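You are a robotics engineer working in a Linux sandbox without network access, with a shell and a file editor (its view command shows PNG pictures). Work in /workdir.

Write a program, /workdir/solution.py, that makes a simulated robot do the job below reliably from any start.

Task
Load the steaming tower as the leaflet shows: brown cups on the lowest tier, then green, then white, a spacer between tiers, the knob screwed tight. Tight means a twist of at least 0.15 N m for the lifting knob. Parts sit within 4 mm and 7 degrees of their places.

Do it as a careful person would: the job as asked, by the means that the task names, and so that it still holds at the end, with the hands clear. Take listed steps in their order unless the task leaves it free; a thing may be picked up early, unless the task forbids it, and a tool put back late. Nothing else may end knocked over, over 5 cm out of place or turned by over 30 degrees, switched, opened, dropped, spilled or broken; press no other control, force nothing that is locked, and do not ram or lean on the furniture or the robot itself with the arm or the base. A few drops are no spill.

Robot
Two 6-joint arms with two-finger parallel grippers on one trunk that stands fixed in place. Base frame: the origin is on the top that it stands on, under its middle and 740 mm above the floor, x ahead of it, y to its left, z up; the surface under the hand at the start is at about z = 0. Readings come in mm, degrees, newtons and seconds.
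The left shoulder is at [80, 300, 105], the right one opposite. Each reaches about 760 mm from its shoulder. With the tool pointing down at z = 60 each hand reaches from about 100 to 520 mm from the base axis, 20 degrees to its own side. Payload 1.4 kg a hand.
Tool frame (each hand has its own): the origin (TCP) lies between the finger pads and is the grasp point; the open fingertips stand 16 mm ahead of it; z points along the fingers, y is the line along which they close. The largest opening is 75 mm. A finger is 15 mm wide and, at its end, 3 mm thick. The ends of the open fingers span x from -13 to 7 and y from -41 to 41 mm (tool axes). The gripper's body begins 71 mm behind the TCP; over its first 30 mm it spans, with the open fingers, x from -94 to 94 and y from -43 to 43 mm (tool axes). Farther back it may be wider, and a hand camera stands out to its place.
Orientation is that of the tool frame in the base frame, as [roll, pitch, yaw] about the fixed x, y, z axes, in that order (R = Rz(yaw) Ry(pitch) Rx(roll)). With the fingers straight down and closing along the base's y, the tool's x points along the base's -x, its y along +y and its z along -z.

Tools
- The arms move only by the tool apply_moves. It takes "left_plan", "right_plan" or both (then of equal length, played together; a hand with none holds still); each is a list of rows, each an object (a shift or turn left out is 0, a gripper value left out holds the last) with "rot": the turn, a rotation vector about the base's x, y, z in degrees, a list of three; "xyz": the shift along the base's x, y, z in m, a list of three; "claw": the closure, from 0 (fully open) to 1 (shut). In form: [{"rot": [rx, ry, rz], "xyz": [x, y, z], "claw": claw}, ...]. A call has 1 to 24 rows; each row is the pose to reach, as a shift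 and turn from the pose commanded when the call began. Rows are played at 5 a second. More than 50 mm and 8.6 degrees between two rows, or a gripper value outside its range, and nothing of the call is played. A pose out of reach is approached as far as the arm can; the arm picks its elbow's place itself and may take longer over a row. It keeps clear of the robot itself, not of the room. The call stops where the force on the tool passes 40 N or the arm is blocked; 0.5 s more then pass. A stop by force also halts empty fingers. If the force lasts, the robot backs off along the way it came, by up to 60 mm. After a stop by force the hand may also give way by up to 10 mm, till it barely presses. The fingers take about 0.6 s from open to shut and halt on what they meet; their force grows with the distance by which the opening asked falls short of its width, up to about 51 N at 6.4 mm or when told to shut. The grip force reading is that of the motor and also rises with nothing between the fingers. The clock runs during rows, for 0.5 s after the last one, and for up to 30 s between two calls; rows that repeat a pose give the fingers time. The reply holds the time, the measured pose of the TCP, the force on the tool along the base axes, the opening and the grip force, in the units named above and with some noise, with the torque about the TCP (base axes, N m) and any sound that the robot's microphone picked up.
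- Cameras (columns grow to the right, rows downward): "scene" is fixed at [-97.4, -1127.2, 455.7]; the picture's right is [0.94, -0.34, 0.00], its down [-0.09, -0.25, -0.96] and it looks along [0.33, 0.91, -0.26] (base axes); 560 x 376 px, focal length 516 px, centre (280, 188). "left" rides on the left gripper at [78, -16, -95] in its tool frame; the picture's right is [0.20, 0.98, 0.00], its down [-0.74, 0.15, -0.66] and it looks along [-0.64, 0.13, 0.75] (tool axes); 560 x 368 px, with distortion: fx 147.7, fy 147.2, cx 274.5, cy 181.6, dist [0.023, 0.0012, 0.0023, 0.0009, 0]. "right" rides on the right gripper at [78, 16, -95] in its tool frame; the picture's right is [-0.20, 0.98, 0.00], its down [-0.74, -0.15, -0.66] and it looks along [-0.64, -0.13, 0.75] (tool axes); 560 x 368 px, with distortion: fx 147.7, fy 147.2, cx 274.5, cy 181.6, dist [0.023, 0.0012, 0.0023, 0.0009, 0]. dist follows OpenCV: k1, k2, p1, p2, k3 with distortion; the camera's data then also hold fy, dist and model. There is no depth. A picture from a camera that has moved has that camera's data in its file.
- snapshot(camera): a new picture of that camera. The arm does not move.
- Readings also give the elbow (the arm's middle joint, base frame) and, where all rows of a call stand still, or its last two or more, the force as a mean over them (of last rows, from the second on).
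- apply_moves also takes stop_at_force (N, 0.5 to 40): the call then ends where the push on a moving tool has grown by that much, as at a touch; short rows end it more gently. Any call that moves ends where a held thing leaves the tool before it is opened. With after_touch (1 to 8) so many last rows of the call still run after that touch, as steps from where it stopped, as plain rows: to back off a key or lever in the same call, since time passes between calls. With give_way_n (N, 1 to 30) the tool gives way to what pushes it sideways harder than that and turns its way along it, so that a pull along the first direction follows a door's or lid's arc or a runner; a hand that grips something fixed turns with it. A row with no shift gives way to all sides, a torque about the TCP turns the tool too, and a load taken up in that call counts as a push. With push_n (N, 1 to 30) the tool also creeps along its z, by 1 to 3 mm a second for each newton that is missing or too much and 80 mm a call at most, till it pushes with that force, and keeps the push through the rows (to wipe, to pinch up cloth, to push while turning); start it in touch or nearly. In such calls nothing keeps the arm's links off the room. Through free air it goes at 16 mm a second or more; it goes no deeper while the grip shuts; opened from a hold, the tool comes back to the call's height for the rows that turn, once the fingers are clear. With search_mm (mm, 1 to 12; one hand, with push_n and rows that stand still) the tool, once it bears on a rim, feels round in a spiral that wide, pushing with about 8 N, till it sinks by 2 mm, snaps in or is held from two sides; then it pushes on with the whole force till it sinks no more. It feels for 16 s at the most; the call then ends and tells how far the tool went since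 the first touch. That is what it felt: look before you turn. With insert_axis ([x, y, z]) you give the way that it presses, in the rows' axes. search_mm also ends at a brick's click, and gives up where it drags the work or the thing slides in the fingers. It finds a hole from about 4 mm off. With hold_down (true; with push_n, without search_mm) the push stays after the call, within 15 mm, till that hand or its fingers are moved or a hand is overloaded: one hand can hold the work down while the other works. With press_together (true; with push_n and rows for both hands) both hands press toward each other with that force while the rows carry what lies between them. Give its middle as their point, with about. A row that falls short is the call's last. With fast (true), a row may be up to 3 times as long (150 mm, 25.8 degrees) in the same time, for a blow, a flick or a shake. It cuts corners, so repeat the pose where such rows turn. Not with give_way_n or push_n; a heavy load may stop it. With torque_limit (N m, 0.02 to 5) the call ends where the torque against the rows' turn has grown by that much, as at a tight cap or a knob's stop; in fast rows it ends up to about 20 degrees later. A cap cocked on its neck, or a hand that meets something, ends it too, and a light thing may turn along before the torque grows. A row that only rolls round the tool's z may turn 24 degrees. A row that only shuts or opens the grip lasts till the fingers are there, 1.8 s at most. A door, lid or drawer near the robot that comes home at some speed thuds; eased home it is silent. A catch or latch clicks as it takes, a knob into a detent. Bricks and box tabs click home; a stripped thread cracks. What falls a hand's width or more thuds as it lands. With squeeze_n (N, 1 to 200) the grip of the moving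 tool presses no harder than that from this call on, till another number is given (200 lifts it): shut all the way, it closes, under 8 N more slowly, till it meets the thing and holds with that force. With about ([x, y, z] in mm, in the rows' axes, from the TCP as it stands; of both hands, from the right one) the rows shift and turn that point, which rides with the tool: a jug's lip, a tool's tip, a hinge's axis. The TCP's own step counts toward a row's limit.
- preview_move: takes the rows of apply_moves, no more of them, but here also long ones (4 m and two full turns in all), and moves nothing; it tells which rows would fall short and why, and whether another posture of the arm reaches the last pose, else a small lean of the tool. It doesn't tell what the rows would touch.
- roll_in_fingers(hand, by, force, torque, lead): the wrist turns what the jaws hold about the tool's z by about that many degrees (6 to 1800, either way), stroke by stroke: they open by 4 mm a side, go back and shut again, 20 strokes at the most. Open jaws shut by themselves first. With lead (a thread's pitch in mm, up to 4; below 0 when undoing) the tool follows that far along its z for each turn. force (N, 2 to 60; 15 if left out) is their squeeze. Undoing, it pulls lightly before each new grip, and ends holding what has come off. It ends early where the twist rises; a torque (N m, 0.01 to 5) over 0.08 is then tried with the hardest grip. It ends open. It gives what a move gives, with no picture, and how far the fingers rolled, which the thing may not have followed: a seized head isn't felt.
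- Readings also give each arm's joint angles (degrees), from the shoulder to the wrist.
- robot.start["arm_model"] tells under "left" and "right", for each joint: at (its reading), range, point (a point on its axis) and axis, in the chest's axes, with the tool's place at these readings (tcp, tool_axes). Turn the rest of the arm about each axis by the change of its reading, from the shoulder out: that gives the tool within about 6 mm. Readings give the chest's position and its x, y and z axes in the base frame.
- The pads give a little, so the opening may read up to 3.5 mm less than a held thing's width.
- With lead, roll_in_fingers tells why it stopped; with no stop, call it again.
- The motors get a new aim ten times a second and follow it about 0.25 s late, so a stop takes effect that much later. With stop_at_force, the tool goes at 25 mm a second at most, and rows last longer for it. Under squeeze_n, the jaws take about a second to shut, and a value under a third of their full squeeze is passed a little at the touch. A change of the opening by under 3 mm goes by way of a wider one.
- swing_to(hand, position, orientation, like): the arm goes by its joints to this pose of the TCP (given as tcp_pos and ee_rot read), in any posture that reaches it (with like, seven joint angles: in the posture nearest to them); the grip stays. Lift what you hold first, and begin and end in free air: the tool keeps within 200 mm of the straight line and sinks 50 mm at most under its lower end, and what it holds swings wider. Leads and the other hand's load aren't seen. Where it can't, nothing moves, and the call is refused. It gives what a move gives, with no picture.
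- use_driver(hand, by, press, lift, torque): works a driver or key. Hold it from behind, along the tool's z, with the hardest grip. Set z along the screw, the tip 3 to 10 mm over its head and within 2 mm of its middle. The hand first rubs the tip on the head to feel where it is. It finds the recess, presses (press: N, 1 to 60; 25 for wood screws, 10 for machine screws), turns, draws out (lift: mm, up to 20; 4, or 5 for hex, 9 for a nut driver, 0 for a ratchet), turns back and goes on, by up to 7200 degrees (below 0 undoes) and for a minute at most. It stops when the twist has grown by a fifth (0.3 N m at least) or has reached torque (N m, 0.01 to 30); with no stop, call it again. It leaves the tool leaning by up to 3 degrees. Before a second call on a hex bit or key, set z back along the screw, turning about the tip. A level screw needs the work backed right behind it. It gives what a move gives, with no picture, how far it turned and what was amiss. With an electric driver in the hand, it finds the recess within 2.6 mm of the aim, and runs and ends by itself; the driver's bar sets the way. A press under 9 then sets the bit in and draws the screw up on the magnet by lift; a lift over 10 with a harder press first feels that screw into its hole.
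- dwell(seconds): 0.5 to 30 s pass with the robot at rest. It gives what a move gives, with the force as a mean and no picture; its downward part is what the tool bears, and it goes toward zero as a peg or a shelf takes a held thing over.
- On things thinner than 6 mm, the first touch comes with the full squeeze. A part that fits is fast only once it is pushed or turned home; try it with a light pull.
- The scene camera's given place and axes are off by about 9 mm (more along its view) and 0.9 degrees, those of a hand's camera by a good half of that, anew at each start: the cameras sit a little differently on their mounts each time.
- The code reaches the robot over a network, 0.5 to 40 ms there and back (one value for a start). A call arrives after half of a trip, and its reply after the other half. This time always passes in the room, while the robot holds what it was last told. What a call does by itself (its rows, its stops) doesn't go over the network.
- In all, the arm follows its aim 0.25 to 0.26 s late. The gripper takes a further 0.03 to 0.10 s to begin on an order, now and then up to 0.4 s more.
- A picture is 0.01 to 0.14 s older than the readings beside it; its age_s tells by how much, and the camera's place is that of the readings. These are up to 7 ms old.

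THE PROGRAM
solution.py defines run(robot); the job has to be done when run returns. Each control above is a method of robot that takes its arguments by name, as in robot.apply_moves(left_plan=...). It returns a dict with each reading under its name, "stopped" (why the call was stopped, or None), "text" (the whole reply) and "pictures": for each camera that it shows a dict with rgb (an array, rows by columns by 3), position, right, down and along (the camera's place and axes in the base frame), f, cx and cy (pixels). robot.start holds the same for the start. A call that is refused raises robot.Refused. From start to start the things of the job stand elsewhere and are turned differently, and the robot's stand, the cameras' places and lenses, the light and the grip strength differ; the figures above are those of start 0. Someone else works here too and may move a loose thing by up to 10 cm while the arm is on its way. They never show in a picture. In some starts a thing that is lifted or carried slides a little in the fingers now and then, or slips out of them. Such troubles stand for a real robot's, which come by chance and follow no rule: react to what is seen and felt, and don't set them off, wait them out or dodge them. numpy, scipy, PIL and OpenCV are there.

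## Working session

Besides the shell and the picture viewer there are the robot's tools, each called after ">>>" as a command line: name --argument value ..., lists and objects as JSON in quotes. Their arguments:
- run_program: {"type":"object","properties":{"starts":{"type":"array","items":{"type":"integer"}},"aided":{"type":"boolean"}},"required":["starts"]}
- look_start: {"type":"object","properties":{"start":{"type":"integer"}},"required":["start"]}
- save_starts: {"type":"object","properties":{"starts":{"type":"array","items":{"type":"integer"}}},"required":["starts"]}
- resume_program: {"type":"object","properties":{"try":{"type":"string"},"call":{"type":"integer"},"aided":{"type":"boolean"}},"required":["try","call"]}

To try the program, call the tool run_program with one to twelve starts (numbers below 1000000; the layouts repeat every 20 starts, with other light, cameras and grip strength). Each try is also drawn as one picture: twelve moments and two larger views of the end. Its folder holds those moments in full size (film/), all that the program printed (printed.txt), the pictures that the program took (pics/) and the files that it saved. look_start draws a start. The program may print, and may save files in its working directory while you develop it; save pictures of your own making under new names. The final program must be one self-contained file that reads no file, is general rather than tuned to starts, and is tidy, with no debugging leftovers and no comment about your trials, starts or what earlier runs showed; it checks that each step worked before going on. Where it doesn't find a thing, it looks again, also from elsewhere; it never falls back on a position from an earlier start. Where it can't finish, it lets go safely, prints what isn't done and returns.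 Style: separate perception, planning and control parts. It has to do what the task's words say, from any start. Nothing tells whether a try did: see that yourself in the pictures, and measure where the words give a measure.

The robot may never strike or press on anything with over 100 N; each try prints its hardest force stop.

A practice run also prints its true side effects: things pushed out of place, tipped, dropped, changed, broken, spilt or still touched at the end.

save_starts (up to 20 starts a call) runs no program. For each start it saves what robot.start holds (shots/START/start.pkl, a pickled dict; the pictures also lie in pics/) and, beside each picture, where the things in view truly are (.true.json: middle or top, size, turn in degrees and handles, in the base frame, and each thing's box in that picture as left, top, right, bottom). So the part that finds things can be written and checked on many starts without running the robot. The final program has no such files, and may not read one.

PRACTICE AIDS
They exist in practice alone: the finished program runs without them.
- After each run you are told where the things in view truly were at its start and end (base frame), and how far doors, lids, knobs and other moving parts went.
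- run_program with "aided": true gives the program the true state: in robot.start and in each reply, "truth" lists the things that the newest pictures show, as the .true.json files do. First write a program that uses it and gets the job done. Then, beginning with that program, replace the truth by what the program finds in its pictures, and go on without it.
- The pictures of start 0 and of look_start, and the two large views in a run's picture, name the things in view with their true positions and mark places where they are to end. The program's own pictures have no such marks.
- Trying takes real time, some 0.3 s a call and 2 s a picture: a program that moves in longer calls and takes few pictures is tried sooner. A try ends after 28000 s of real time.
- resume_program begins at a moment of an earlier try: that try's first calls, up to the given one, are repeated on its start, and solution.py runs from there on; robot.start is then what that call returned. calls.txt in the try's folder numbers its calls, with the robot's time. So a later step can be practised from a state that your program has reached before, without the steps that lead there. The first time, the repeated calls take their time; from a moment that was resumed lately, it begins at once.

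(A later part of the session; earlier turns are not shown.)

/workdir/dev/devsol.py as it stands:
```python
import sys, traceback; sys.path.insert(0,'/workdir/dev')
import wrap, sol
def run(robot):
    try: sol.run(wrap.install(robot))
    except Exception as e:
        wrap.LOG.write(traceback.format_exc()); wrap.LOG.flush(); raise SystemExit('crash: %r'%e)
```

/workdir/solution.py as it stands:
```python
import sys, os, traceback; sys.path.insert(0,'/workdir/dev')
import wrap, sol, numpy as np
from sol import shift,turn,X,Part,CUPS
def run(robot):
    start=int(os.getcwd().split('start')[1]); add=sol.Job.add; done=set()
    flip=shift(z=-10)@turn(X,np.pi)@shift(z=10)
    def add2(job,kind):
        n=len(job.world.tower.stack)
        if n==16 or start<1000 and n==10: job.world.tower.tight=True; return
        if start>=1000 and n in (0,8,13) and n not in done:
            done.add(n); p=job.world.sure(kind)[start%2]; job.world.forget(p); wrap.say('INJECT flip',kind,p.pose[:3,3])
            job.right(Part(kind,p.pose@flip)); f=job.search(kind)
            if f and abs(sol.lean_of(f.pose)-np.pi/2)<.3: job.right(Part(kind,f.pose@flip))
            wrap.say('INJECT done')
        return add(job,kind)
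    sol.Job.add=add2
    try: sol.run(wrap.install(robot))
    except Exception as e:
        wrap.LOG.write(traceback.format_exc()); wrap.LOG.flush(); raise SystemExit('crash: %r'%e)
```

```bash
cd /workdir; cat src/35_fallen.py
```

```text
# ======================================================================================
# Perception: parts that have fallen over
# ======================================================================================

PORTRAIT_STEP, PORTRAIT_ANGLE, PORTRAIT_DISTANCE = 0.1, 5 * DEG, 150.0     # the step is in radii of the part
RESTS = {**dict.fromkeys(CUPS, (0, 50, 90, 180)), "spacer": (0, 90), "knob": (90, 180)}    # leans in degrees


def middle_of(kind, pose):
    return carry(pose, np.array([0, 0, -FACE[kind] / 2]))


def facing(point, way):
    """A frame at a point whose z axis runs along a way."""
    return shift(*point) @ turn(Z, np.arctan2(way[1], way[0])) @ turn(Y, np.arctan2(norm(way[:2]), way[2]))


@functools.cache
def portraits(kind):
    """How a part looks as its axis is turned ever farther from the eye, toward x.

    Gives points as complex numbers, and for each angle their labels (as in COLOURS) and
    their weights, which are negative round the part."""
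    points = grid(1.4, PORTRAIT_STEP) * RADIUS[kind]
    regions = [shell(kind), 23.5 * compass(24) - [0, 0, 1], 12.5 * compass(24) - [0, 0, 1.5]][:len(COLOURS[kind])]
    labels, weights = [], []
    for angle in np.arange(0, np.pi + 1e-6, PORTRAIT_ANGLE):
        outside = []
        for region in regions if angle < 82 * DEG else regions[:1]:
            corners = carry(turn(Y, angle) @ shift(z=FACE[kind] / 2), region)
            sides = ConvexHull(corners[:, :2] / (1 - corners[:, 2:] / PORTRAIT_DISTANCE)).equations
            outside.append((points[..., :2] @ sides[:, :2].T + sides[:, 2]).max(-1).ravel())
        body, halo = np.clip(0.5 - outside[0] / 2, 0, 1), np.clip(2 - abs(outside[0] - 3) / 2, 0, 1)
        labels.append((np.array(outside)[1:] < 0).sum(0))
        body *= 1 + 2 * (labels[-1] == 2)
        weights.append(body / body.sum() - halo / halo.sum())
    return (points @ [1, 1j, 0]).ravel(), np.array(labels), np.array(weights)


def colour_evidence(view, kind, frame, points):
    """How well points have each of a part's colours, and which of them can be seen."""
    rgb, seen = view.sample(frame, points)
    layers = np.array([np.clip(1.8 * likeness(tint(rgb), *colour) - 0.3, 0, 1) for colour in COLOURS[kind]])
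    return layers * (kind != "knob" or brightness(rgb) < 0.7), seen


class Glimpse:
    """The piece of a view round a point, against which poses of a part are tried."""

    HALF = 70

    def __init__(self, view, kind, point):
        way = view.camera[:3, 3] - point
        self.kind, self.frame, self.distance = kind, facing(point, way), norm(way)
        layers, seen = colour_evidence(view, kind, self.frame, grid(self.HALF, 1))
        self.evidence = np.where(seen, layers, 0.4)

    def scores(self, middles, axes):
        """1 for a perfect likeness, about 0 for none."""
        points, labels, weights = portraits(self.kind)
        middles, axes = carry(inverse(self.frame), middles), axes @ self.frame[:3, :3]
        angle = (np.arccos(np.clip(axes[:, 2], -1, 1)) / PORTRAIT_ANGLE).round().astype(int)
        places = (middles @ [1, 1j, 0])[:, None] + np.outer(np.exp(1j * np.angle(axes @ [1, 1j, 0])), points)
        places /= 1 - middles[:, 2:] / self.distance
        rows, columns = (np.clip(c + self.HALF + 0.5, 0, 2 * self.HALF).astype(int) for c in (places.imag, places.real))
        return (weights[angle] * self.evidence[labels[angle], rows, columns]).sum(1)


def rest_height(kind, axes):
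    """How high a part's middle is over its lowest point."""
    radii, heights = np.array(PROFILE[kind]).T
    return (np.outer(norm(axes[:, :2]), radii) - np.outer(axes[:, 2], heights + FACE[kind] / 2)).max(1)


def laid_down(kind, middles, axes, floor):
    """The nearest middles and axes with which a part rests on a level floor."""
    leans = np.array(RESTS[kind]) * DEG
    leans = leans[abs(np.arccos(axes[:, 2:]) - leans).argmin(1)] + 1e-6
    axes = np.c_[axes[:, :2] * (np.sin(leans) / norm(axes[:, :2]))[:, None], np.cos(leans)]
    return np.c_[middles[:, :2], floor + rest_height(kind, axes)], axes


def fit_fallen(views, kind, point, tower):
    """The pose near a point that best explains some views, and its score."""
    random, fits, count = np.random.default_rng(0), [], 170 * len(views)
    for resting in (True, False):
        middles, axes = np.array([point]), np.full((1, 3), 1e-6)
        for spreads in ((9, 6, 4, 3), (3, 2, 1.5, 1, 0.7, 0.5)):
            glimpses = [Glimpse(view, kind, middles[0]) for view in views]
            for spread in spreads:
                parents, steps = np.arange(count) % len(axes), random.normal(0, spread, (2, count, 3))
                middles = np.vstack([middles, middles[parents] + steps[0]])
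                axes = np.vstack([axes, axes[parents] + steps[1] / 10])
                axes /= norm(axes)[:, None]
                if resting:
                    middles, axes = laid_down(kind, middles, axes, tower.floor(point))
                middles[:, 2] = np.maximum(middles[:, 2], rest_height(kind, axes))
                scores = np.mean([glimpse.scores(middles, axes) for glimpse in glimpses], axis=0)
                best = np.argsort(-scores)[:count // 10]
                middles, axes = middles[best], axes[best]
        fits.append((facing(middles[0], axes[0]) @ shift(z=FACE[kind] / 2), scores.max() * (1 if resting else 0.85)))
    return max(fits, key=lambda fit: fit[1])


def find_stains(view, kind, world):
    """Places on the table or the tower that have a part's colours and size, with their scores."""
    under = carry(view.camera, np.array([0, 0, 120.0]))
    step, radius, stains = 3.0, RADIUS[kind], []
    for frame, half in ((upright(under), 330), (world.tower.pose @ world.tower.deck(), 110)):
        frame, points = frame @ shift(z=0.8 * radius), grid(half, step)
        layers, seen = colour_evidence(view, kind, frame, points)
        stain = layers[[colour != GREY or kind not in CUPS[:2] for colour in COLOURS[kind]]].max(0) * seen
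        score = ring_mean(stain, step, 0, 0.8 * radius) - ring_mean(stain, step, 1.8 * radius, 2.2 * radius)
        score *= world.room.is_open(carry(frame, points))
        stains += [(carry(frame, points[at]), score[at]) for at in peaks(score, 0.25, 15)[:3]]
    return stains


def find_crooked(views, kind, tower):
    """Poses of unknown cups on the uppermost disc on which two views agree."""
    frame = tower.pose @ tower.deck() @ shift(z=SEATED_RIM + 5)
    cups = [[cup.pose for cup in find_cups(view, frame, 100) if cup.kind == kind] for view in views]
    return [one for these, those in itertools.combinations(cups, 2) for one, other in itertools.product(these, those)
            if norm((one - other)[:3, 3]) < 6 and lean_of(inverse(one) @ other) < 14 * DEG
            and one[2, 3] > tower.floor(one[:3, 3]) > 0
            and all(norm((one - part.pose)[:3, 3]) > 15 for part in tower.parts())]


def find_fallen(views, kind, world):
    """Poses of unknown parts that lie anyhow on the table or the tower, the likeliest first."""
    fits = [(pose, 1) for pose in find_crooked(views, kind, world.tower)]
    views = [world.masked(view, kind) for view in views]
    if kind == "tier":
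        fits += [(disc.pose, disc.share) for view in views for height in (15, 40)
                 for disc in find_discs(view, upright(view.camera[:2, 3], height), 400)]
    else:
        stains = [stain for view in views for stain in find_stains(view, kind, world)]
        leaders = group([kind] * len(stains), [place for place, _ in stains], [score for _, score in stains], 18)
        fits += [fit_fallen(views, kind, stains[k][0], world.tower) for k in set(leaders)]
    return [pose for pose, score in sorted(fits, key=lambda fit: -fit[1])
            if score > 0.43 and world.room.is_open(middle_of(kind, pose)[None])[0]]
```

```bash
cd /workdir; cp dev/devsol.py solution.py; df -h /workdir | tail -1; du -sh runs
```

```text
/dev/vda        252G   20G   62G  24% /
18G	runs
```

>>> run_program --starts '[209,210,211,212,213,214,215,216,217,218,219]' --aided true

```text
start 209: the program ran to its end; ended at 1155 s after 720 calls; force stops 0; side effects: none; picture: runs/019_start209/film.png
truly, at the start (base frame, mm): tower base middle [300.0, 138.0, 66.0], turned -89.0 degrees; bean cake cup middle [334.0, -186.0, 13.0], turned 117.0 degrees; bean cake cup middle [253.0, 5.0, 13.0], turned -90.0 degrees; bean cake cup middle [519.0, -84.0, 13.0], turned 2.0 degrees; bean cake cup middle [417.0, -82.0, 13.0], turned -121.0 degrees; tier spacer middle [159.0, 218.0, 13.0], turned -95.0 degrees; cup tier middle [430.0, 341.0, 9.0], turned -80.0 degrees; pandan cake cup middle [236.0, -194.0, 13.0], turned 23.0 degrees; pandan cake cup middle [443.0, 86.0, 13.0], turned 4.0 degrees; pandan cake cup middle [338.0, -98.0, 13.0], turned 93.0 degrees; pandan cake cup middle [555.0, -175.0, 13.0], turned 54.0 degrees; tier spacer middle [215.0,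 293.0, 13.0], turned -62.0 degrees; cup tier middle [200.0, 475.0, 9.0], turned -139.0 degrees; shrimp cake cup middle [438.0, -198.0, 13.0], turned -81.0 degrees; shrimp cake cup middle [335.0, 3.0, 13.0], turned 51.0 degrees; shrimp cake cup middle [236.0, -73.0, 13.0], turned -173.0 degrees
truly, at the end (base frame, mm): tower base middle [300.0, 139.0, 66.0], turned -89.0 degrees; bean cake cup middle [301.0, 90.0, 20.0], turned 8.0 degrees; bean cake cup middle [249.0, 137.0, 20.0], turned 40.0 degrees; cup tier middle [299.0, 139.0, 67.0], turned -88.0 degrees; pandan cake cup middle [300.0, 89.0, 63.0], turned -65.0 degrees; pandan cake cup middle [249.0, 138.0, 63.0], turned 108.0 degrees; cup tier middle [299.0, 139.0, 110.0], turned -179.0 degrees; shrimp cake cup middle [299.0, 88.0, 106.0], turned 146.0 degrees; shrimp cake cup middle [350.0, 139.0, 106.0], turned 51.0 degrees; shrimp cake cup middle [299.0, 189.0, 106.0], turned -142.0 degrees; shrimp cake cup middle [250.0, 138.0, 106.0], turned -56.0 degrees; lifting knob middle [300.0, 139.0, 133.0], turned -30.0 degrees; long slat middle [343.0, -430.0, 17.0], turned -1.0 degrees; long slat middle [347.0, -382.0, 17.0], turned 0.0 degrees; mould board middle [333.0, -600.0, 13.0], turned -90.0 degrees; long slat middle [351.0, -334.0, 17.0], turned 1.0 degrees
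Step 2: the brown cup is not where it was.
Step 7: the green cup has left the fingers.
Step 13: the white cup is not seen on its seat.
The tower is loaded and its knob is tight.

start 210: the program ran to its end; ended at 1087 s after 723 calls; force stops 0; side effects: none; picture: runs/019_start210/film.png
truly, at the start (base frame, mm): tower base middle [247.0, -51.0, 66.0], turned -1.0 degrees; bean cake cup middle [334.0, -385.0, 13.0], turned 129.0 degrees; bean cake cup middle [220.0, -183.0, 13.0], turned -90.0 degrees; bean cake cup middle [538.0, -294.0, 13.0], turned 25.0 degrees; bean cake cup middle [446.0, -282.0, 13.0], turned -113.0 degrees; tier spacer middle [378.0, -57.0, 13.0], turned -107.0 degrees; cup tier middle [438.0, 150.0, 9.0], turned -78.0 degrees; pandan cake cup middle [230.0, -397.0, 13.0], turned -21.0 degrees; pandan cake cup middle [499.0, -197.0, 13.0], turned -27.0 degrees; pandan cake cup middle [351.0, -283.0, 13.0], turned 92.0 degrees; pandan cake cup middle [539.0, -412.0, 13.0], turned -157.0 degrees; cup tier middle [234.0, 308.0, 9.0], turned -112.0 degrees; shrimp cake cup middle [429.0, -393.0, 13.0], turned -84.0 degrees; shrimp cake cup middle [300.0, -192.0, 13.0], turned 53.0 degrees; shrimp cake cup middle [179.0, -302.0, 13.0], turned -50.0 degrees; shrimp cake cup middle [387.0, -134.0, 13.0], turned -165.0 degrees
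truly, at the end (base frame, mm): tower base middle [247.0, -51.0, 66.0], turned -1.0 degrees; bean cake cup middle [197.0, -50.0, 20.0], turned -1.0 degrees; cup tier middle [247.0, -51.0, 67.0], turned 179.0 degrees; pandan cake cup middle [196.0, -50.0, 63.0], turned -9.0 degrees; cup tier middle [247.0, -51.0, 110.0], turned 179.0 degrees; shrimp cake cup middle [247.0, -2.0, 106.0], turned -17.0 degrees; shrimp cake cup middle [245.0, -101.0, 106.0], turned 119.0 degrees; shrimp cake cup middle [197.0, -51.0, 106.0], turned 39.0 degrees; shrimp cake cup middle [297.0, -51.0, 106.0], turned -113.0 degrees; lifting knob middle [247.0, -51.0, 133.0], turned -146.0 degrees; end slat middle [333.0, -480.0, 15.0], turned 0.0 degrees; long slat middle [351.0, -534.0, 17.0], turned 1.0 degrees; long slat middle [347.0, -582.0, 17.0], turned 0.0 degrees; long slat middle [343.0, -630.0, 17.0], turned -1.0 degrees; folded orange t-shirt middle [266.0, 705.0, 31.0], turned -89.0 degrees; folded orange t-shirt middle [258.0, 697.0, 10.0], turned -91.0 degrees
Step 10: the green cup's place is out of reach with this grasp.
The tower is loaded and its knob is tight.

start 211: the program ran to its end; ended at 1038 s after 700 calls; force stops 0; side effects: none; picture: runs/019_start211/film.png
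truly, at the start (base frame, mm): tower base middle [300.0, 5.0, 66.0], turned -91.0 degrees; bean cake cup middle [334.0, -324.0, 13.0], turned 149.0 degrees; bean cake cup middle [166.0, -79.0, 13.0], turned -57.0 degrees; bean cake cup middle [506.0, -238.0, 13.0], turned 8.0 degrees; bean cake cup middle [417.0, -232.0, 13.0], turned -121.0 degrees; tier spacer middle [135.0, 13.0, 13.0], turned -59.0 degrees; cup tier middle [438.0, 200.0, 9.0], turned -78.0 degrees; pandan cake cup middle [225.0, -353.0, 13.0], turned -10.0 degrees; pandan cake cup middle [499.0, -147.0, 13.0], turned -27.0 degrees; pandan cake cup middle [335.0, -230.0, 13.0], turned 98.0 degrees; pandan cake cup middle [504.0, -333.0, 13.0], turned 73.0 degrees; cup tier middle [234.0, 338.0, 9.0], turned -98.0 degrees; shrimp cake cup middle [417.0, -315.0, 13.0], turned -74.0 degrees; shrimp cake cup middle [302.0, -152.0, 13.0], turned 80.0 degrees; shrimp cake cup middle [169.0, -247.0, 13.0], turned -20.0 degrees; shrimp cake cup middle [387.0, -140.0, 13.0], turned -161.0 degrees
truly, at the end (base frame, mm): tower base middle [300.0, 5.0, 66.0], turned -91.0 degrees; bean cake cup middle [249.0, 5.0, 20.0], turned -10.0 degrees; cup tier middle [300.0, 4.0, 67.0], turned -91.0 degrees; pandan cake cup middle [249.0, 6.0, 63.0], turned 96.0 degrees; cup tier middle [300.0, 5.0, 110.0], turned -90.0 degrees; shrimp cake cup middle [300.0, -46.0, 106.0], turned -31.0 degrees; shrimp cake cup middle [301.0, 54.0, 106.0], turned 42.0 degrees; shrimp cake cup middle [351.0, 4.0, 106.0], turned -73.0 degrees; shrimp cake cup middle [250.0, 5.0, 106.0], turned -131.0 degrees; lifting knob middle [300.0, 5.0, 133.0], turned -97.0 degrees; end slat middle [333.0, -430.0, 15.0], turned 0.0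 degrees; long slat middle [351.0, -484.0, 17.0], turned 1.0 degrees; long slat middle [347.0, -532.0, 17.0], turned 0.0 degrees; long slat middle [343.0, -580.0, 17.0], turned -1.0 degrees; folded orange t-shirt middle [266.0, 755.0, 31.0], turned -89.0 degrees; folded orange t-shirt middle [258.0, 747.0, 10.0], turned -91.0 degrees
The tower is loaded and its knob is tight.

start 212: the program ran to its end; ended at 1208 s after 751 calls; force stops 0; side effects: none; picture: runs/019_start212/film.png
truly, at the start (base frame, mm): tower base middle [313.0, 150.0, 66.0], turned -90.0 degrees; bean cake cup middle [335.0, -167.0, 13.0], turned 145.0 degrees; bean cake cup middle [137.0, 94.0, 13.0], turned -90.0 degrees; bean cake cup middle [499.0, -80.0, 13.0], turned 20.0 degrees; bean cake cup middle [417.0, -82.0, 13.0], turned -121.0 degrees; tier spacer middle [218.0, 260.0, 13.0], turned -109.0 degrees; cup tier middle [437.0, 352.0, 9.0], turned -80.0 degrees; pandan cake cup middle [132.0, -166.0, 13.0], turned 3.0 degrees; pandan cake cup middle [499.0, 3.0, 13.0], turned -27.0 degrees; pandan cake cup middle [335.0, -80.0, 13.0], turned 98.0 degrees; pandan cake cup middle [503.0, -170.0, 13.0], turned -21.0 degrees; tier spacer middle [304.0, 311.0, 13.0], turned -65.0 degrees; cup tier middle [287.0, 513.0, 9.0], turned -98.0 degrees; shrimp cake cup middle [422.0, -184.0, 13.0], turned -88.0 degrees; shrimp cake cup middle [315.0, 7.0, 13.0], turned 44.0 degrees; shrimp cake cup middle [186.0, 15.0, 13.0], turned -12.0 degrees
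truly, at the end (base frame, mm): tower base middle [314.0, 151.0, 66.0], turned -93.0 degrees; bean cake cup middle [312.0, 102.0, 20.0], turned 67.0 degrees; bean cake cup middle [264.0, 153.0, 20.0], turned -73.0 degrees; cup tier middle [313.0, 151.0, 67.0], turned -94.0 degrees; pandan cake cup middle [264.0, 156.0, 63.0], turned -2.0 degrees; pandan cake cup middle [309.0, 102.0, 63.0], turned 171.0 degrees; cup tier middle [314.0, 151.0, 110.0], turned 177.0 degrees; shrimp cake cup middle [310.0, 101.0, 106.0], turned 65.0 degrees; shrimp cake cup middle [317.0, 201.0, 106.0], turned 48.0 degrees; shrimp cake cup middle [365.0, 150.0, 106.0], turned 23.0 degrees; shrimp cake cup middle [265.0, 153.0, 106.0], turned -59.0 degrees; lifting knob middle [314.0, 151.0, 133.0], turned 169.0 degrees; long slat middle [343.0, -430.0, 17.0], turned -1.0 degrees; long slat middle [347.0, -382.0, 17.0], turned 0.0 degrees; mould board middle [333.0, -600.0, 13.0], turned -90.0 degrees; long slat middle [351.0, -334.0, 17.0], turned 1.0 degrees
Step 3: the brown cup is not seen on its seat.
Step 4: the brown cup is not where it was.
Step 7: the green cup's place is out of reach with this grasp.
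The tower is loaded and its knob is tight.

start 213: the program ran to its end; ended at 1083 s after 683 calls; force stops 0; side effects: none; picture: runs/019_start213/film.png
truly, at the start (base frame, mm): tower base middle [238.0, 43.0, 66.0], turned 3.0 degrees; bean cake cup middle [335.0, -267.0, 13.0], turned 145.0 degrees; bean cake cup middle [253.0, -86.0, 13.0], turned -88.0 degrees; bean cake cup middle [507.0, -181.0, 13.0], turned 5.0 degrees; bean cake cup middle [417.0, -182.0, 13.0], turned -121.0 degrees; tier spacer middle [314.0, 172.0, 13.0], turned -111.0 degrees; cup tier middle [439.0, 235.0, 9.0], turned -81.0 degrees; pandan cake cup middle [180.0, -275.0, 13.0], turned 41.0 degrees; pandan cake cup middle [469.0, -22.0, 13.0], turned 2.0 degrees; pandan cake cup middle [335.0, -180.0, 13.0], turned 98.0 degrees; pandan cake cup middle [543.0, -274.0, 13.0], turned 79.0 degrees; tier spacer middle [261.0, 180.0, 13.0], turned -34.0 degrees; cup tier middle [410.0, 453.0, 9.0], turned -74.0 degrees; shrimp cake cup middle [464.0, -267.0, 13.0], turned -84.0 degrees; shrimp cake cup middle [335.0, -97.0, 13.0], turned 51.0 degrees; shrimp cake cup middle [144.0, -144.0, 13.0], turned -73.0 degrees
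truly, at the end (base frame, mm): tower base middle [238.0, 44.0, 66.0], turned 2.0 degrees; cup tier middle [238.0, 44.0, 67.0], turned -89.0 degrees; cup tier middle [238.0, 44.0, 110.0], turned -178.0 degrees; shrimp cake cup middle [189.0, 43.0, 106.0], turned -37.0 degrees; shrimp cake cup middle [240.0, -6.0, 106.0], turned 53.0 degrees; shrimp cake cup middle [236.0, 94.0, 106.0], turned -146.0 degrees; shrimp cake cup middle [288.0, 46.0, 106.0], turned 133.0 degrees; lifting knob middle [238.0, 44.0, 133.0], turned -166.0 degrees; long slat middle [347.0, -482.0, 17.0], turned 0.0 degrees; long slat middle [351.0, -434.0, 17.0], turned 1.0 degrees; long slat middle [343.0, -530.0, 17.0], turned -1.0 degrees; end slat middle [333.0, -380.0, 15.0], turned 0.0 degrees; mould board middle [333.0, -700.0, 13.0], turned -90.0 degrees; folded orange t-shirt middle [266.0, 805.0, 31.0], turned -89.0 degrees; folded orange t-shirt middle [258.0, 797.0, 10.0], turned -91.0 degrees
Step 15: the white cup is not seen on its seat.
Step 16: the white cup is not seen on its seat.
The tower is loaded and its knob is tight.

start 214: the program ran to its end; ended at 1216 s after 774 calls; force stops 0; side effects: none; picture: runs/019_start214/film.png
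truly, at the start (base frame, mm): tower base middle [321.0, 43.0, 66.0], turned -89.0 degrees; bean cake cup middle [333.0, -302.0, 13.0], turned 151.0 degrees; bean cake cup middle [161.0, 22.0, 13.0], turned -104.0 degrees; bean cake cup middle [499.0, -180.0, 13.0], turned 20.0 degrees; bean cake cup middle [417.0, -182.0, 13.0], turned -121.0 degrees; tier spacer middle [235.0, 182.0, 13.0], turned -94.0 degrees; cup tier middle [438.0, 250.0, 9.0], turned -78.0 degrees; pandan cake cup middle [217.0, -280.0, 13.0], turned 36.0 degrees; pandan cake cup middle [499.0, -97.0, 13.0], turned -27.0 degrees; pandan cake cup middle [245.0, -92.0, 13.0], turned 73.0 degrees; pandan cake cup middle [628.0, -204.0, 13.0], turned 84.0 degrees; tier spacer middle [148.0, 112.0, 13.0], turned -60.0 degrees; cup tier middle [221.0, 391.0, 9.0], turned -78.0 degrees; shrimp cake cup middle [472.0, -273.0, 13.0], turned -69.0 degrees; shrimp cake cup middle [335.0, -97.0, 13.0], turned 51.0 degrees; shrimp cake cup middle [145.0, -135.0, 13.0], turned -57.0 degrees
truly, at the end (base frame, mm): tower base middle [321.0, 43.0, 66.0], turned -90.0 degrees; bean cake cup middle [321.0, -6.0, 20.0], turned 121.0 degrees; bean cake cup middle [272.0, 43.0, 20.0], turned -24.0 degrees; cup tier middle [320.0, 43.0, 110.0], turned -2.0 degrees; pandan cake cup middle [320.0, -7.0, 63.0], turned 149.0 degrees; pandan cake cup middle [269.0, 43.0, 63.0], turned 56.0 degrees; cup tier middle [320.0, 43.0, 67.0], turned -90.0 degrees; shrimp cake cup middle [318.0, -8.0, 106.0], turned -25.0 degrees; shrimp cake cup middle [269.0, 45.0, 106.0], turned -122.0 degrees; shrimp cake cup middle [322.0, 94.0, 106.0], turned -119.0 degrees; shrimp cake cup middle [370.0, 43.0, 106.0], turned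 67.0 degrees; lifting knob middle [321.0, 43.0, 133.0], turned -129.0 degrees; long slat middle [347.0, -482.0, 17.0], turned 0.0 degrees; long slat middle [351.0, -434.0, 17.0], turned 1.0 degrees; long slat middle [343.0, -530.0, 17.0], turned -1.0 degrees; end slat middle [333.0, -380.0, 15.0], turned 0.0 degrees
Step 5: the spacer is not where it was.
Step 6: the tier has left the fingers.
The tower is loaded and its knob is tight.

start 215: the program ran to its end; ended at 1623 s after 978 calls; force stops 0; side effects: none; picture: runs/019_start215/film.png
truly, at the start (base frame, mm): tower base middle [313.0, -150.0, 66.0], turned -90.0 degrees; bean cake cup middle [333.0, -481.0, 13.0], turned 140.0 degrees; bean cake cup middle [138.0, -168.0, 13.0], turned -52.0 degrees; bean cake cup middle [534.0, -393.0, 13.0], turned 5.0 degrees; bean cake cup middle [417.0, -382.0, 13.0], turned -121.0 degrees; tier spacer middle [307.0, -38.0, 13.0], turned 3.0 degrees; cup tier middle [438.0, 50.0, 9.0], turned -78.0 degrees; pandan cake cup middle [146.0, -388.0, 13.0], turned -21.0 degrees; pandan cake cup middle [454.0, -210.0, 13.0], turned 2.0 degrees; pandan cake cup middle [335.0, -380.0, 13.0], turned 98.0 degrees; pandan cake cup middle [516.0, -499.0, 13.0], turned -19.0 degrees; tier spacer middle [252.0, -30.0, 13.0], turned -123.0 degrees; cup tier middle [341.0, 219.0, 9.0], turned -127.0 degrees; shrimp cake cup middle [435.0, -478.0, 13.0], turned -82.0 degrees; shrimp cake cup middle [281.0, -292.0, 13.0], turned 40.0 degrees; shrimp cake cup middle [234.0, -397.0, 13.0], turned -30.0 degrees
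truly, at the end (base frame, mm): tower base middle [313.0, -150.0, 66.0], turned -90.0 degrees; bean cake cup middle [313.0, -101.0, 20.0], turned -146.0 degrees; bean cake cup middle [263.0, -150.0, 20.0], turned -115.0 degrees; cup tier middle [313.0, -150.0, 67.0], turned -92.0 degrees; pandan cake cup middle [313.0, -100.0, 63.0], turned 8.0 degrees; pandan cake cup middle [262.0, -149.0, 63.0], turned 146.0 degrees; pandan cake cup middle [310.0, -200.0, 63.0], turned 100.0 degrees; cup tier middle [313.0, -150.0, 110.0], turned 179.0 degrees; shrimp cake cup middle [262.0, -149.0, 106.0], turned 3.0 degrees; shrimp cake cup middle [311.0, -200.0, 106.0], turned 84.0 degrees; shrimp cake cup middle [313.0, -101.0, 106.0], turned 35.0 degrees; shrimp cake cup middle [361.0, -151.0, 106.0], turned -147.0 degrees; lifting knob middle [313.0, -150.0, 133.0], turned -25.0 degrees; end slat middle [333.0, -580.0, 15.0], turned 0.0 degrees; long slat middle [351.0, -634.0, 17.0], turned 1.0 degrees; long slat middle [347.0, -682.0, 17.0], turned 0.0 degrees
Step 7: the green cup is not where it was.
Step 8: the hand does not get to its place.
Step 13: the white cup is not seen on its seat.
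Step 14: the white cup is not seen on its seat.
Step 14: the fallen white cup is out of reach.
Step 14: the hand does not get to its place.
The tower is loaded and its knob is tight.

start 216: the program ran to its end; ended at 1048 s after 688 calls; force stops 0; side effects: none; picture: runs/019_start216/film.png
truly, at the start (base frame, mm): tower base middle [308.0, -47.0, 66.0], turned -89.0 degrees; bean cake cup middle [335.0, -367.0, 13.0], turned 145.0 degrees; bean cake cup middle [173.0, -138.0, 13.0], turned -62.0 degrees; bean cake cup middle [507.0, -287.0, 13.0], turned -7.0 degrees; bean cake cup middle [417.0, -282.0, 13.0], turned -121.0 degrees; tier spacer middle [135.0, -67.0, 13.0], turned -122.0 degrees; cup tier middle [438.0, 150.0, 9.0], turned -78.0 degrees; pandan cake cup middle [162.0, -305.0, 13.0], turned -27.0 degrees; pandan cake cup middle [499.0, -197.0, 13.0], turned -27.0 degrees; pandan cake cup middle [335.0, -280.0, 13.0], turned 98.0 degrees; pandan cake cup middle [519.0, -399.0, 13.0], turned 77.0 degrees; tier spacer middle [249.0, 65.0, 13.0], turned -121.0 degrees; cup tier middle [262.0, 314.0, 9.0], turned -105.0 degrees; shrimp cake cup middle [423.0, -383.0, 13.0], turned -62.0 degrees; shrimp cake cup middle [325.0, -180.0, 13.0], turned 27.0 degrees; shrimp cake cup middle [250.0, -287.0, 13.0], turned -44.0 degrees
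truly, at the end (base frame, mm): tower base middle [308.0, -47.0, 66.0], turned -89.0 degrees; cup tier middle [308.0, -47.0, 67.0], turned -90.0 degrees; pandan cake cup middle [308.0, 2.0, 63.0], turned 135.0 degrees; pandan cake cup middle [256.0, -47.0, 63.0], turned 82.0 degrees; pandan cake cup middle [357.0, -46.0, 63.0], turned 137.0 degrees; pandan cake cup middle [307.0, -97.0, 63.0], turned -81.0 degrees; cup tier middle [308.0, -47.0, 110.0], turned -89.0 degrees; shrimp cake cup middle [309.0, -98.0, 106.0], turned -8.0 degrees; shrimp cake cup middle [307.0, 3.0, 106.0], turned -153.0 degrees; shrimp cake cup middle [357.0, -46.0, 106.0], turned 94.0 degrees; shrimp cake cup middle [258.0, -46.0, 106.0], turned -130.0 degrees; lifting knob middle [308.0, -47.0, 133.0], turned 32.0 degrees; end slat middle [333.0, -480.0, 15.0], turned 0.0 degrees; long slat middle [351.0, -534.0, 17.0], turned 1.0 degrees; long slat middle [347.0, -582.0, 17.0], turned 0.0 degrees; long slat middle [343.0, -630.0, 17.0], turned -1.0 degrees
Step 13: the white cup is not where it was.
The tower is loaded and its knob is tight.

start 217: the program ran to its end; ended at 1091 s after 727 calls; force stops 0; side effects: none; picture: runs/019_start217/film.png
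truly, at the start (base frame, mm): tower base middle [313.0, -50.0, 66.0], turned -90.0 degrees; bean cake cup middle [335.0, -367.0, 13.0], turned 145.0 degrees; bean cake cup middle [156.0, -84.0, 13.0], turned -57.0 degrees; bean cake cup middle [499.0, -280.0, 13.0], turned 20.0 degrees; bean cake cup middle [417.0, -282.0, 13.0], turned -121.0 degrees; tier spacer middle [266.0, 73.0, 13.0], turned -125.0 degrees; cup tier middle [438.0, 150.0, 9.0], turned -78.0 degrees; pandan cake cup middle [242.0, -408.0, 13.0], turned 0.0 degrees; pandan cake cup middle [493.0, -183.0, 13.0], turned -162.0 degrees; pandan cake cup middle [335.0, -280.0, 13.0], turned 98.0 degrees; pandan cake cup middle [584.0, -306.0, 13.0], turned 66.0 degrees; tier spacer middle [198.0, 117.0, 13.0], turned -100.0 degrees; cup tier middle [252.0, 263.0, 9.0], turned -73.0 degrees; shrimp cake cup middle [481.0, -391.0, 13.0], turned -91.0 degrees; shrimp cake cup middle [320.0, -186.0, 13.0], turned 52.0 degrees; shrimp cake cup middle [227.0, -203.0, 13.0], turned 81.0 degrees
truly, at the end (base frame, mm): tower base middle [312.0, -49.0, 66.0], turned -93.0 degrees; bean cake cup middle [315.0, 0.0, 20.0], turned -76.0 degrees; bean cake cup middle [263.0, -46.0, 20.0], turned -147.0 degrees; cup tier middle [312.0, -49.0, 67.0], turned -93.0 degrees; pandan cake cup middle [314.0, -1.0, 63.0], turned 78.0 degrees; pandan cake cup middle [309.0, -99.0, 63.0], turned 0.0 degrees; pandan cake cup middle [362.0, -51.0, 63.0], turned 133.0 degrees; pandan cake cup middle [262.0, -48.0, 63.0], turned -72.0 degrees; cup tier middle [311.0, -49.0, 110.0], turned 176.0 degrees; shrimp cake cup middle [315.0, 2.0, 106.0], turned -28.0 degrees; shrimp cake cup middle [260.0, -46.0, 106.0],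 turned 81.0 degrees; shrimp cake cup middle [362.0, -53.0, 106.0], turned 47.0 degrees; shrimp cake cup middle [307.0, -99.0, 106.0], turned -161.0 degrees; lifting knob middle [312.0, -49.0, 133.0], turned 174.0 degrees; end slat middle [333.0, -480.0, 15.0], turned 0.0 degrees; long slat middle [351.0, -534.0, 17.0], turned 1.0 degrees
Step 4: the brown cup does not reach its seat.
The tower is loaded and its knob is tight.

start 218: the program ran to its end; ended at 1129 s after 752 calls; force stops 0; side effects: none; picture: runs/019_start218/film.png
truly, at the start (base frame, mm): tower base middle [337.0, -54.0, 66.0], turned -93.0 degrees; bean cake cup middle [335.0, -377.0, 13.0], turned -43.0 degrees; bean cake cup middle [168.0, -175.0, 13.0], turned -76.0 degrees; bean cake cup middle [499.0, -280.0, 13.0], turned 20.0 degrees; bean cake cup middle [417.0, -282.0, 13.0], turned -121.0 degrees; tier spacer middle [142.0, -18.0, 13.0], turned -99.0 degrees; cup tier middle [402.0, 149.0, 9.0], turned -83.0 degrees; pandan cake cup middle [202.0, -398.0, 13.0], turned 15.0 degrees; pandan cake cup middle [499.0, -197.0, 13.0], turned -27.0 degrees; pandan cake cup middle [335.0, -277.0, 13.0], turned 93.0 degrees; pandan cake cup middle [605.0, -330.0, 13.0], turned 92.0 degrees; tier spacer middle [144.0, 96.0, 13.0], turned 55.0 degrees; cup tier middle [219.0, 350.0, 9.0], turned 179.0 degrees; shrimp cake cup middle [463.0, -379.0, 13.0], turned -42.0 degrees; shrimp cake cup middle [299.0, -193.0, 13.0], turned 59.0 degrees; shrimp cake cup middle [205.0, -263.0, 13.0], turned -71.0 degrees
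truly, at the end (base frame, mm): tower base middle [337.0, -55.0, 66.0], turned -93.0 degrees; bean cake cup middle [288.0, -51.0, 20.0], turned 10.0 degrees; bean cake cup middle [341.0, -5.0, 20.0], turned -123.0 degrees; cup tier middle [337.0, -55.0, 110.0], turned -94.0 degrees; pandan cake cup middle [285.0, -52.0, 63.0], turned 89.0 degrees; pandan cake cup middle [387.0, -59.0, 63.0], turned 125.0 degrees; pandan cake cup middle [341.0, -5.0, 63.0], turned 2.0 degrees; cup tier middle [337.0, -55.0, 67.0], turned -94.0 degrees; shrimp cake cup middle [287.0, -52.0, 106.0], turned 21.0 degrees; shrimp cake cup middle [340.0, -6.0, 106.0], turned 48.0 degrees; shrimp cake cup middle [333.0, -105.0, 106.0], turned -22.0 degrees; shrimp cake cup middle [387.0, -59.0, 106.0], turned 127.0 degrees; lifting knob middle [337.0, -55.0, 133.0], turned -125.0 degrees; end slat middle [333.0, -480.0, 15.0], turned 0.0 degrees; long slat middle [351.0, -534.0, 17.0], turned 1.0 degrees; long slat middle [347.0, -582.0, 17.0], turned 0.0 degrees
Step 1: the brown cup does not reach its seat.
Step 10: the green cup is not where it was.
The tower is loaded and its knob is tight.

start 219: the program ran to its end; ended at 1004 s after 652 calls; force stops 0; side effects: none; picture: runs/019_start219/film.png
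truly, at the start (base frame, mm): tower base middle [228.0, -56.0, 66.0], turned 89.0 degrees; bean cake cup middle [335.0, -367.0, 13.0], turned 145.0 degrees; bean cake cup middle [208.0, -189.0, 13.0], turned -101.0 degrees; bean cake cup middle [524.0, -286.0, 13.0], turned 12.0 degrees; bean cake cup middle [417.0, -282.0, 13.0], turned -121.0 degrees; tier spacer middle [274.0, 67.0, 13.0], turned -52.0 degrees; cup tier middle [432.0, 141.0, 9.0], turned -84.0 degrees; pandan cake cup middle [156.0, -287.0, 13.0], turned -19.0 degrees; pandan cake cup middle [499.0, -197.0, 13.0], turned -27.0 degrees; pandan cake cup middle [335.0, -280.0, 13.0], turned 98.0 degrees; pandan cake cup middle [540.0, -385.0, 13.0], turned 78.0 degrees; tier spacer middle [178.0, 86.0, 13.0], turned -56.0 degrees; cup tier middle [274.0, 311.0, 9.0], turned -105.0 degrees; shrimp cake cup middle [456.0, -365.0, 13.0], turned -89.0 degrees; shrimp cake cup middle [335.0, -197.0, 13.0], turned 51.0 degrees; shrimp cake cup middle [248.0, -284.0, 13.0], turned -45.0 degrees
truly, at the end (base frame, mm): tower base middle [228.0, -56.0, 66.0], turned 89.0 degrees; bean cake cup middle [178.0, -55.0, 20.0], turned -88.0 degrees; bean cake cup middle [229.0, -6.0, 20.0], turned -42.0 degrees; cup tier middle [228.0, -56.0, 67.0], turned -92.0 degrees; pandan cake cup middle [178.0, -55.0, 63.0], turned 121.0 degrees; pandan cake cup middle [278.0, -57.0, 63.0], turned 122.0 degrees; pandan cake cup middle [228.0, -6.0, 63.0], turned 163.0 degrees; pandan cake cup middle [225.0, -107.0, 63.0], turned 39.0 degrees; cup tier middle [228.0, -56.0, 110.0], turned -91.0 degrees; shrimp cake cup middle [226.0, -107.0, 106.0], turned -30.0 degrees; shrimp cake cup middle [177.0, -56.0, 106.0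], turned 79.0 degrees; shrimp cake cup middle [277.0, -57.0, 106.0], turned -1.0 degrees; shrimp cake cup middle [229.0, -5.0, 106.0], turned -160.0 degrees; lifting knob middle [228.0, -56.0, 133.0], turned 175.0 degrees; end slat middle [333.0, -480.0, 15.0], turned 0.0 degrees; long slat middle [351.0, -534.0, 17.0], turned 1.0 degrees
The tower is loaded and its knob is tight.
```

```bash
cd /workdir/runs; grep -v "glide\|track\|hold\|wind\|closed\|nod" 019_start215/log.txt | cut -c1-230 | sed -n '20,80p'
```

```text
[217 318] PLAN green cup right cost 10 [ 303.7 -440.5] tilt 0 seat [-50.   0.  57.] spot None
[239 346] PLACED green cup [('bean c', 1.1, 1.9, 20.0, -115.0, 0), ('pandan', 0.1, 1.9, 62.0, 149.0, 2)]
[239 346] PLAN green cup right cost 10 [ 140.4 -390.6] tilt 0 seat [ 0. 50. 57.] spot None
[252 362] HITCH in pick the hand does not get to its place
[252 362] RECOVER
[254 364] PLAN green cup right cost 11 [ 451.9 -213.5] tilt 0 seat [50.  0. 57.] spot None
[281 398] PLACED green cup [('bean c', 2.0, 2.8, 20.0, -84.0, 0), ('pandan', 3.0, 3.8, 63.0, -50.0, 0)]
[281 398] PLAN green cup right cost 12 [ 141.  -391.6] tilt 0 seat [ 0. 50. 57.] spot None
[305 430] PLACED green cup [('bean c', 2.0, 2.4, 20.0, -145.0, 0), ('pandan', 1.0, 3.4, 63.0, 10.0, 0)]
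[305 430] PLAN green cup right cost 16 [ 513.7 -504.1] tilt -5 seat [ -0. -50.  57.] spot None
[330 467] PLACED green cup [('bean c', 5.0, 3.8, 20.0, -113.0, 0), ('pandan', 3.0, 2.8, 63.0, 100.0, 0)]
[330 467] PLAN spacer right cost 3 [305.3 -39.8] tilt 5 seat [ 0.   0.  82.7] spot None
[356 502] PLACED spacer [('tower ', 2.4, 2.5, 66.0, -90.0, 0), ('tier s', 3.4, 2.5, 89.0, -50.0, 0), ('cup ti', 2.4, 2.5, 68.0, -91.0, 0), ('tier s', 2.4, 2.5, 46.0, -151.0, 0)]
[356 502] PLAN tier left cost 16 [340.5 217.6] tilt 35 seat [ 0.  0. 86.] spot None
[386 540] PLACED tier [('tower ', 2.0, 2.7, 66.0, -90.0, 0), ('tier s', 3.0, 2.7, 89.0, -50.0, 0), ('cup ti', 2.0, 2.7, 68.0, -92.0, 0), ('tier s', 2.0, 2.7, 46.0, -151.0, 0), ('cup ti', 2.0, 2.7, 111.0, 180.0, 0)]
[386 540] PLAN white cup right cost 10 [ 231.1 -400.5] tilt 0 seat [ -0.9  50.  100. ] spot None
[414 580] HITCH in place the white cup is not seen on its seat
[414 580] RECOVER
[416 582] SEARCH white cup [23, 20, 12]
[422 594] INSPECTED [ 308.4 -105.7  118.3] 3
[422 594] FOUND None
[422 594] PLAN white cup right cost 11 [ 453.2 -291.5] tilt 5 seat [ 50.    0.9 100. ] spot None
[448 626] HITCH in place the white cup is not seen on its seat
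[448 626] RECOVER
[450 628] SEARCH white cup [20, 15]
[456 638] INSPECTED [ 360.9 -152.7  118.3] 3
[456 638] FOUND (array([ 360.1, -153.3,  100.1]), 3, [('bean c', 2.9, 2.3, 20.0, -84.0, 0), ('pandan', 3.9, 2.3, 63.0, -53.0, 0)])
[456 638] HITCH in right the fallen white cup is out of reach
[456 638] RECOVER
[458 645] SEARCH white cup [20, 15]
[465 661] INSPECTED [ 383.4 -113.7   13. ] 3
[482 703] INSPECTED [ 420.5 -221.4  115.5] 3
[499 742] INSPECTED [ 535.3 -324.2   20.6] 3
[511 773] INSPECTED [ 383.1 -267.6  126.6] 3
[519 797] INSPECTED [ 534.1 -234.3   26. ] 3
[536 834] HITCH in travel no clear way was found
[550 870] INSPECTED [419.2 -58.8 129.5] 3
[556 890] FOUND None
[556 890] PLAN white cup right cost 11 [ 430.9 -481.9] tilt 5 seat [ 50.    0.9 100. ] spot None
[578 921] HITCH in lower the hand does not get to its place
[578 921] RECOVER
[587 937] SETDOWN [ 339.8 -440.    26.2] 1 [('shrimp', 0.2, 4.0, 13.0, -79.0, 0)]
[588 937] SEARCH white cup [34, 3]
[594 950] INSPECTED [ 338.3 -440.1   13. ] 3
[605 980] INSPECTED [ 509.4 -704.8   58.1] 3
[616 1006] INSPECTED [ 419.  -220.8  117.6] 3
[637 1047] INSPECTED [ 77.2 198.9  26. ] 3
[645 1069] INSPECTED [ 393.7 -268.4  119.8] 3
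[653 1092] INSPECTED [ 530.7 -228.2   26. ] 3
[670 1129] HITCH in travel no clear way was found
[685 1168] INSPECTED [ 525.5 -282.5   37.1] 3
[685 1168] FOUND None
[685 1168] PLAN white cup right cost 10 [ 335.5 -438.8] tilt 0 seat [-50.   -0.9 100. ] spot None
[707 1198] PLACED white cup [('bean c', 2.6, 1.6, 20.0, -115.0, 0), ('pandan', 1.6, 3.6, 63.0, 147.0, 0), ('shrimp', 2.6, 2.6, 106.0, 3.0, 0)]
[707 1198] PLAN white cup right cost 12 [ 277.3 -295.1] tilt -5 seat [  0.9 -50.  100. ] spot None
[733 1228] PLACED white cup [('bean c', 4.0, 4.6, 20.0, -113.0, 0), ('pandan', 2.0, 3.6, 63.0, 101.0, 0), ('shrimp', 3.0, 3.6, 106.0, 85.0, 0)]
[733 1228] PLAN knob right cost 7 [483.3 -87.3] tilt 0 seat [  0.    0.  127.7] spot None
[760 1269] PLACED knob [('tower ', 2.2, 2.5, 66.0, -90.0, 0), ('tier s', 2.2, 2.5, 89.0, -50.0, 0), ('cup ti', 2.2, 2.5, 68.0, -91.0, 0), ('tier s', 2.2, 2.5, 46.0, -151.0, 0), ('cup ti', 2.2, 2.5, 111.0, 180.0, 0)]
[961 1618] RECOVER
```

```bash
cd /workdir/runs; grep -h -B16 "does not reach its seat" 019_*/log.txt | cut -c1-150; grep -h -B8 "out of reach with this" 019_*/log.txt | cut -c1-150
```

```text
[139 205]   glide z77.3 miss [-0.6 -0.2 -0.4] [0.  0.3 0. ] F [-4.9  0.9 -2. ] w 51.0
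[140 205]   hold [-0.8 -0.1  6.1] d [ 0.1 -0.1 -0.2] [-0.  0. -0.] w 51.0
[143 215]   hold [-0.7 -0.1  6.2] d [0.1 0.  0.1] [-0.  0.  0.] w 51.0
[143 215]   track 30 [-0.3  1.5 -0.4]
[145 219]   hold [-0.7 -0.1  6. ] d [ 0.1  0.  -0.2] [-0.  0.  0.] w 51.0
[145 219]   track 45 [-0.1 -0.6  0.3]
[146 221]   glide z47.3 miss [-4.8 -4.6  2.5] [-0.9  0.8  0. ] F [-0.3  1.4  8.1] w 51.0
[147 222]   glide z47.3 miss [-4.4 -4.7  2.4] [-0.9  0.8  0. ] F [-1.8 -0.5  5.9] w 51.0
[148 223]   glide z47.3 miss [-4.4 -4.7  2.4] [-0.9  0.8  0. ] F [-2.4 -0.8  5.2] w 51.0
[149 224]   glide z47.3 miss [-4.2 -4.7  2.3] [-0.9  0.8 -0.1] F [-3.2 -1.7  5.3] w 51.0
[150 225]   glide z39.3 miss [-3.8 -4.4  8.8] [-1.3  1.2 -0.2] F [-3.9 -2.   9.4] w 50.9
[151 225]   hold [-0.6 -0.1  5.5] d [ 0.1 -0.  -0.5] [-0.  0. -0.] w 50.9
[152 227]   glide z38.8 miss [-3.8 -3.9  9.5] [-0.9  0.8 -0.1] F [-1.   2.7 11.5] w 50.9
[153 227]   hold [-0.6 -0.1  5.1] d [ 0.1 -0.  -0.4] [-0.  0. -0.] w 50.9
[154 228]   glide z38.4 miss [-3.4 -4.2  9.3] [-1.   0.9 -0.1] F [-3.7 -1.2  9.5] w 50.9
[155 228]   hold [-0.5 -0.1  5. ] d [ 0.   0.  -0.1] [-0.  0.  0.] w 50.9
[155 228] HITCH in lower the brown cup does not reach its seat
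--
[68 118]   glide z75.8 miss [ 2.2  0.  -1.7] [-0.1 -0.3 -0. ] F [ 0.9 -0.5 -1.4] w 51.3
[69 118]   hold [-1.6 -0.1  4.7] d [ 0.  -0.1 -0.1] [-0.  0. -0.] w 51.3
[71 120]   hold [-1.5 -0.1  4.7] d [ 0.  0. -0.] [-0.  0.  0.] w 51.3
[71 120]   track 30 [-1.9  0.4  0.1]
[73 122]   hold [-1.5 -0.2  4.7] d [ 0.  -0.1  0. ] [-0.  0. -0.] w 51.3
[73 122]   track 27 [ 0.3 -0.3  0. ]
[74 124]   glide z46.0 miss [-4.2 -3.4  3. ] [-0.3  0.6 -0.3] F [3.  2.9 2.9] w 51.3
[75 125]   glide z46.0 miss [-4.6 -3.1  2.3] [-0.3  0.7 -0.3] F [-1.6 -0.6  2.9] w 51.3
[76 126]   glide z46.0 miss [-4.5 -3.2  2.2] [-0.3  0.7 -0.3] F [-3.6 -1.3  2.2] w 51.3
[77 127]   glide z46.0 miss [-4.2 -3.   2.1] [-0.3  0.7 -0.3] F [-2.9 -1.7  2.2] w 51.3
[78 129]   glide z38.0 miss [-1.9 -0.9  7.3] [ 0.1  0.4 -0.3] F [-2.7 -1.1  4.3] w 51.4
[79 129]   hold [-1.5 -0.2  4.7] d [0. 0. 0.] [-0.  0. -0.] w 51.4
[80 130]   glide z38.0 miss [-0.7  0.2  5.7] [0.4 0.3 0.1] F [-2.6 -1.3  3.2] w 51.3
[81 130]   hold [-1.5 -0.2  4.7] d [-0.  0.  0.] [-0. -0.  0.] w 51.3
[82 131]   glide z38.0 miss [0.5 1.  4.5] [0.3 0.2 0. ] F [-3.1 -1.7  3. ] w 51.3
[83 131]   hold [-1.5 -0.2  4.7] d [0. 0. 0.] [ 0. -0.  0.] w 51.3
[83 131] HITCH in lower the brown cup does not reach its seat
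[274 403] PLAN green cup right cost 17 [ 539.  -411.6] tilt -10 seat [-50.   0.  57.] spot None
[278 415]   track 0 [0. 0. 0.]
[279 416]   glide z47.6 miss [-0.8 -0.9  0.6] [ 0.3 -0.5 -0. ] F [ 1.2 -0.4  1.1] w 70.1
[280 418]   glide z31.6 miss [-1.  -0.1  2.9] [0.8 0.7 0.3] F [-3.1  1.3 -0.3] w 70.1
[281 419]   glide z31.6 miss [ 0.4 -0.  -2. ] [0.8 0.8 0.3] F [-3.5  1.1 -0.5] w 70.1
[283 421]   closed 51.0 14.1
[285 423]   glide z74.7 miss [ 1.2 -0.3  1. ] [-0.  -0.   0.4] F [-5.3  2.4 -1.8] w 51.0
[286 423]   hold [-0.4 -0.2  3.5] d [ 0.1 -0.2 -0.1] [0. 0. 0.] w 51.0
[286 423] HITCH in bring the green cup's place is out of reach with this grasp
--
[251 407] PLACED tier [('tower ', -0.8, 0.0, 66.0, -90.0, 0), ('cup ti', -0.8, 0.0, 68.0, -90.0, 0), ('tier s', -1.8, 0.0, 46.0, -95.0, 0)]
[251 407] PLAN green cup left cost 14 [337.3 -79.2] tilt 0 seat [50.  0. 57.] spot None
[254 415]   track 0 [0. 0. 0.]
[255 417]   glide z47.5 miss [-0.1 -0.2  0.1] [ 0.3  0.1 -0.2] F [0.3 0.3 1.3] w 70.2
[256 418]   glide z31.5 miss [-0.5  0.1 -1.6] [0.1 0.  0.1] F [ 0.6 -0.4  0.9] w 70.2
[258 421]   closed 51.3 11.7
[260 423]   glide z73.0 miss [-0.1 -0.1 -4.2] [0.3 0.3 0. ] F [-3.   3.6 -1.5] w 51.3
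[261 423]   hold [-2.1 -0.2  1.9] d [ 0.  -0.2 -0.1] [ 0.  0. -0.] w 51.3
[261 423] HITCH in bring the green cup's place is out of reach with this grasp
```

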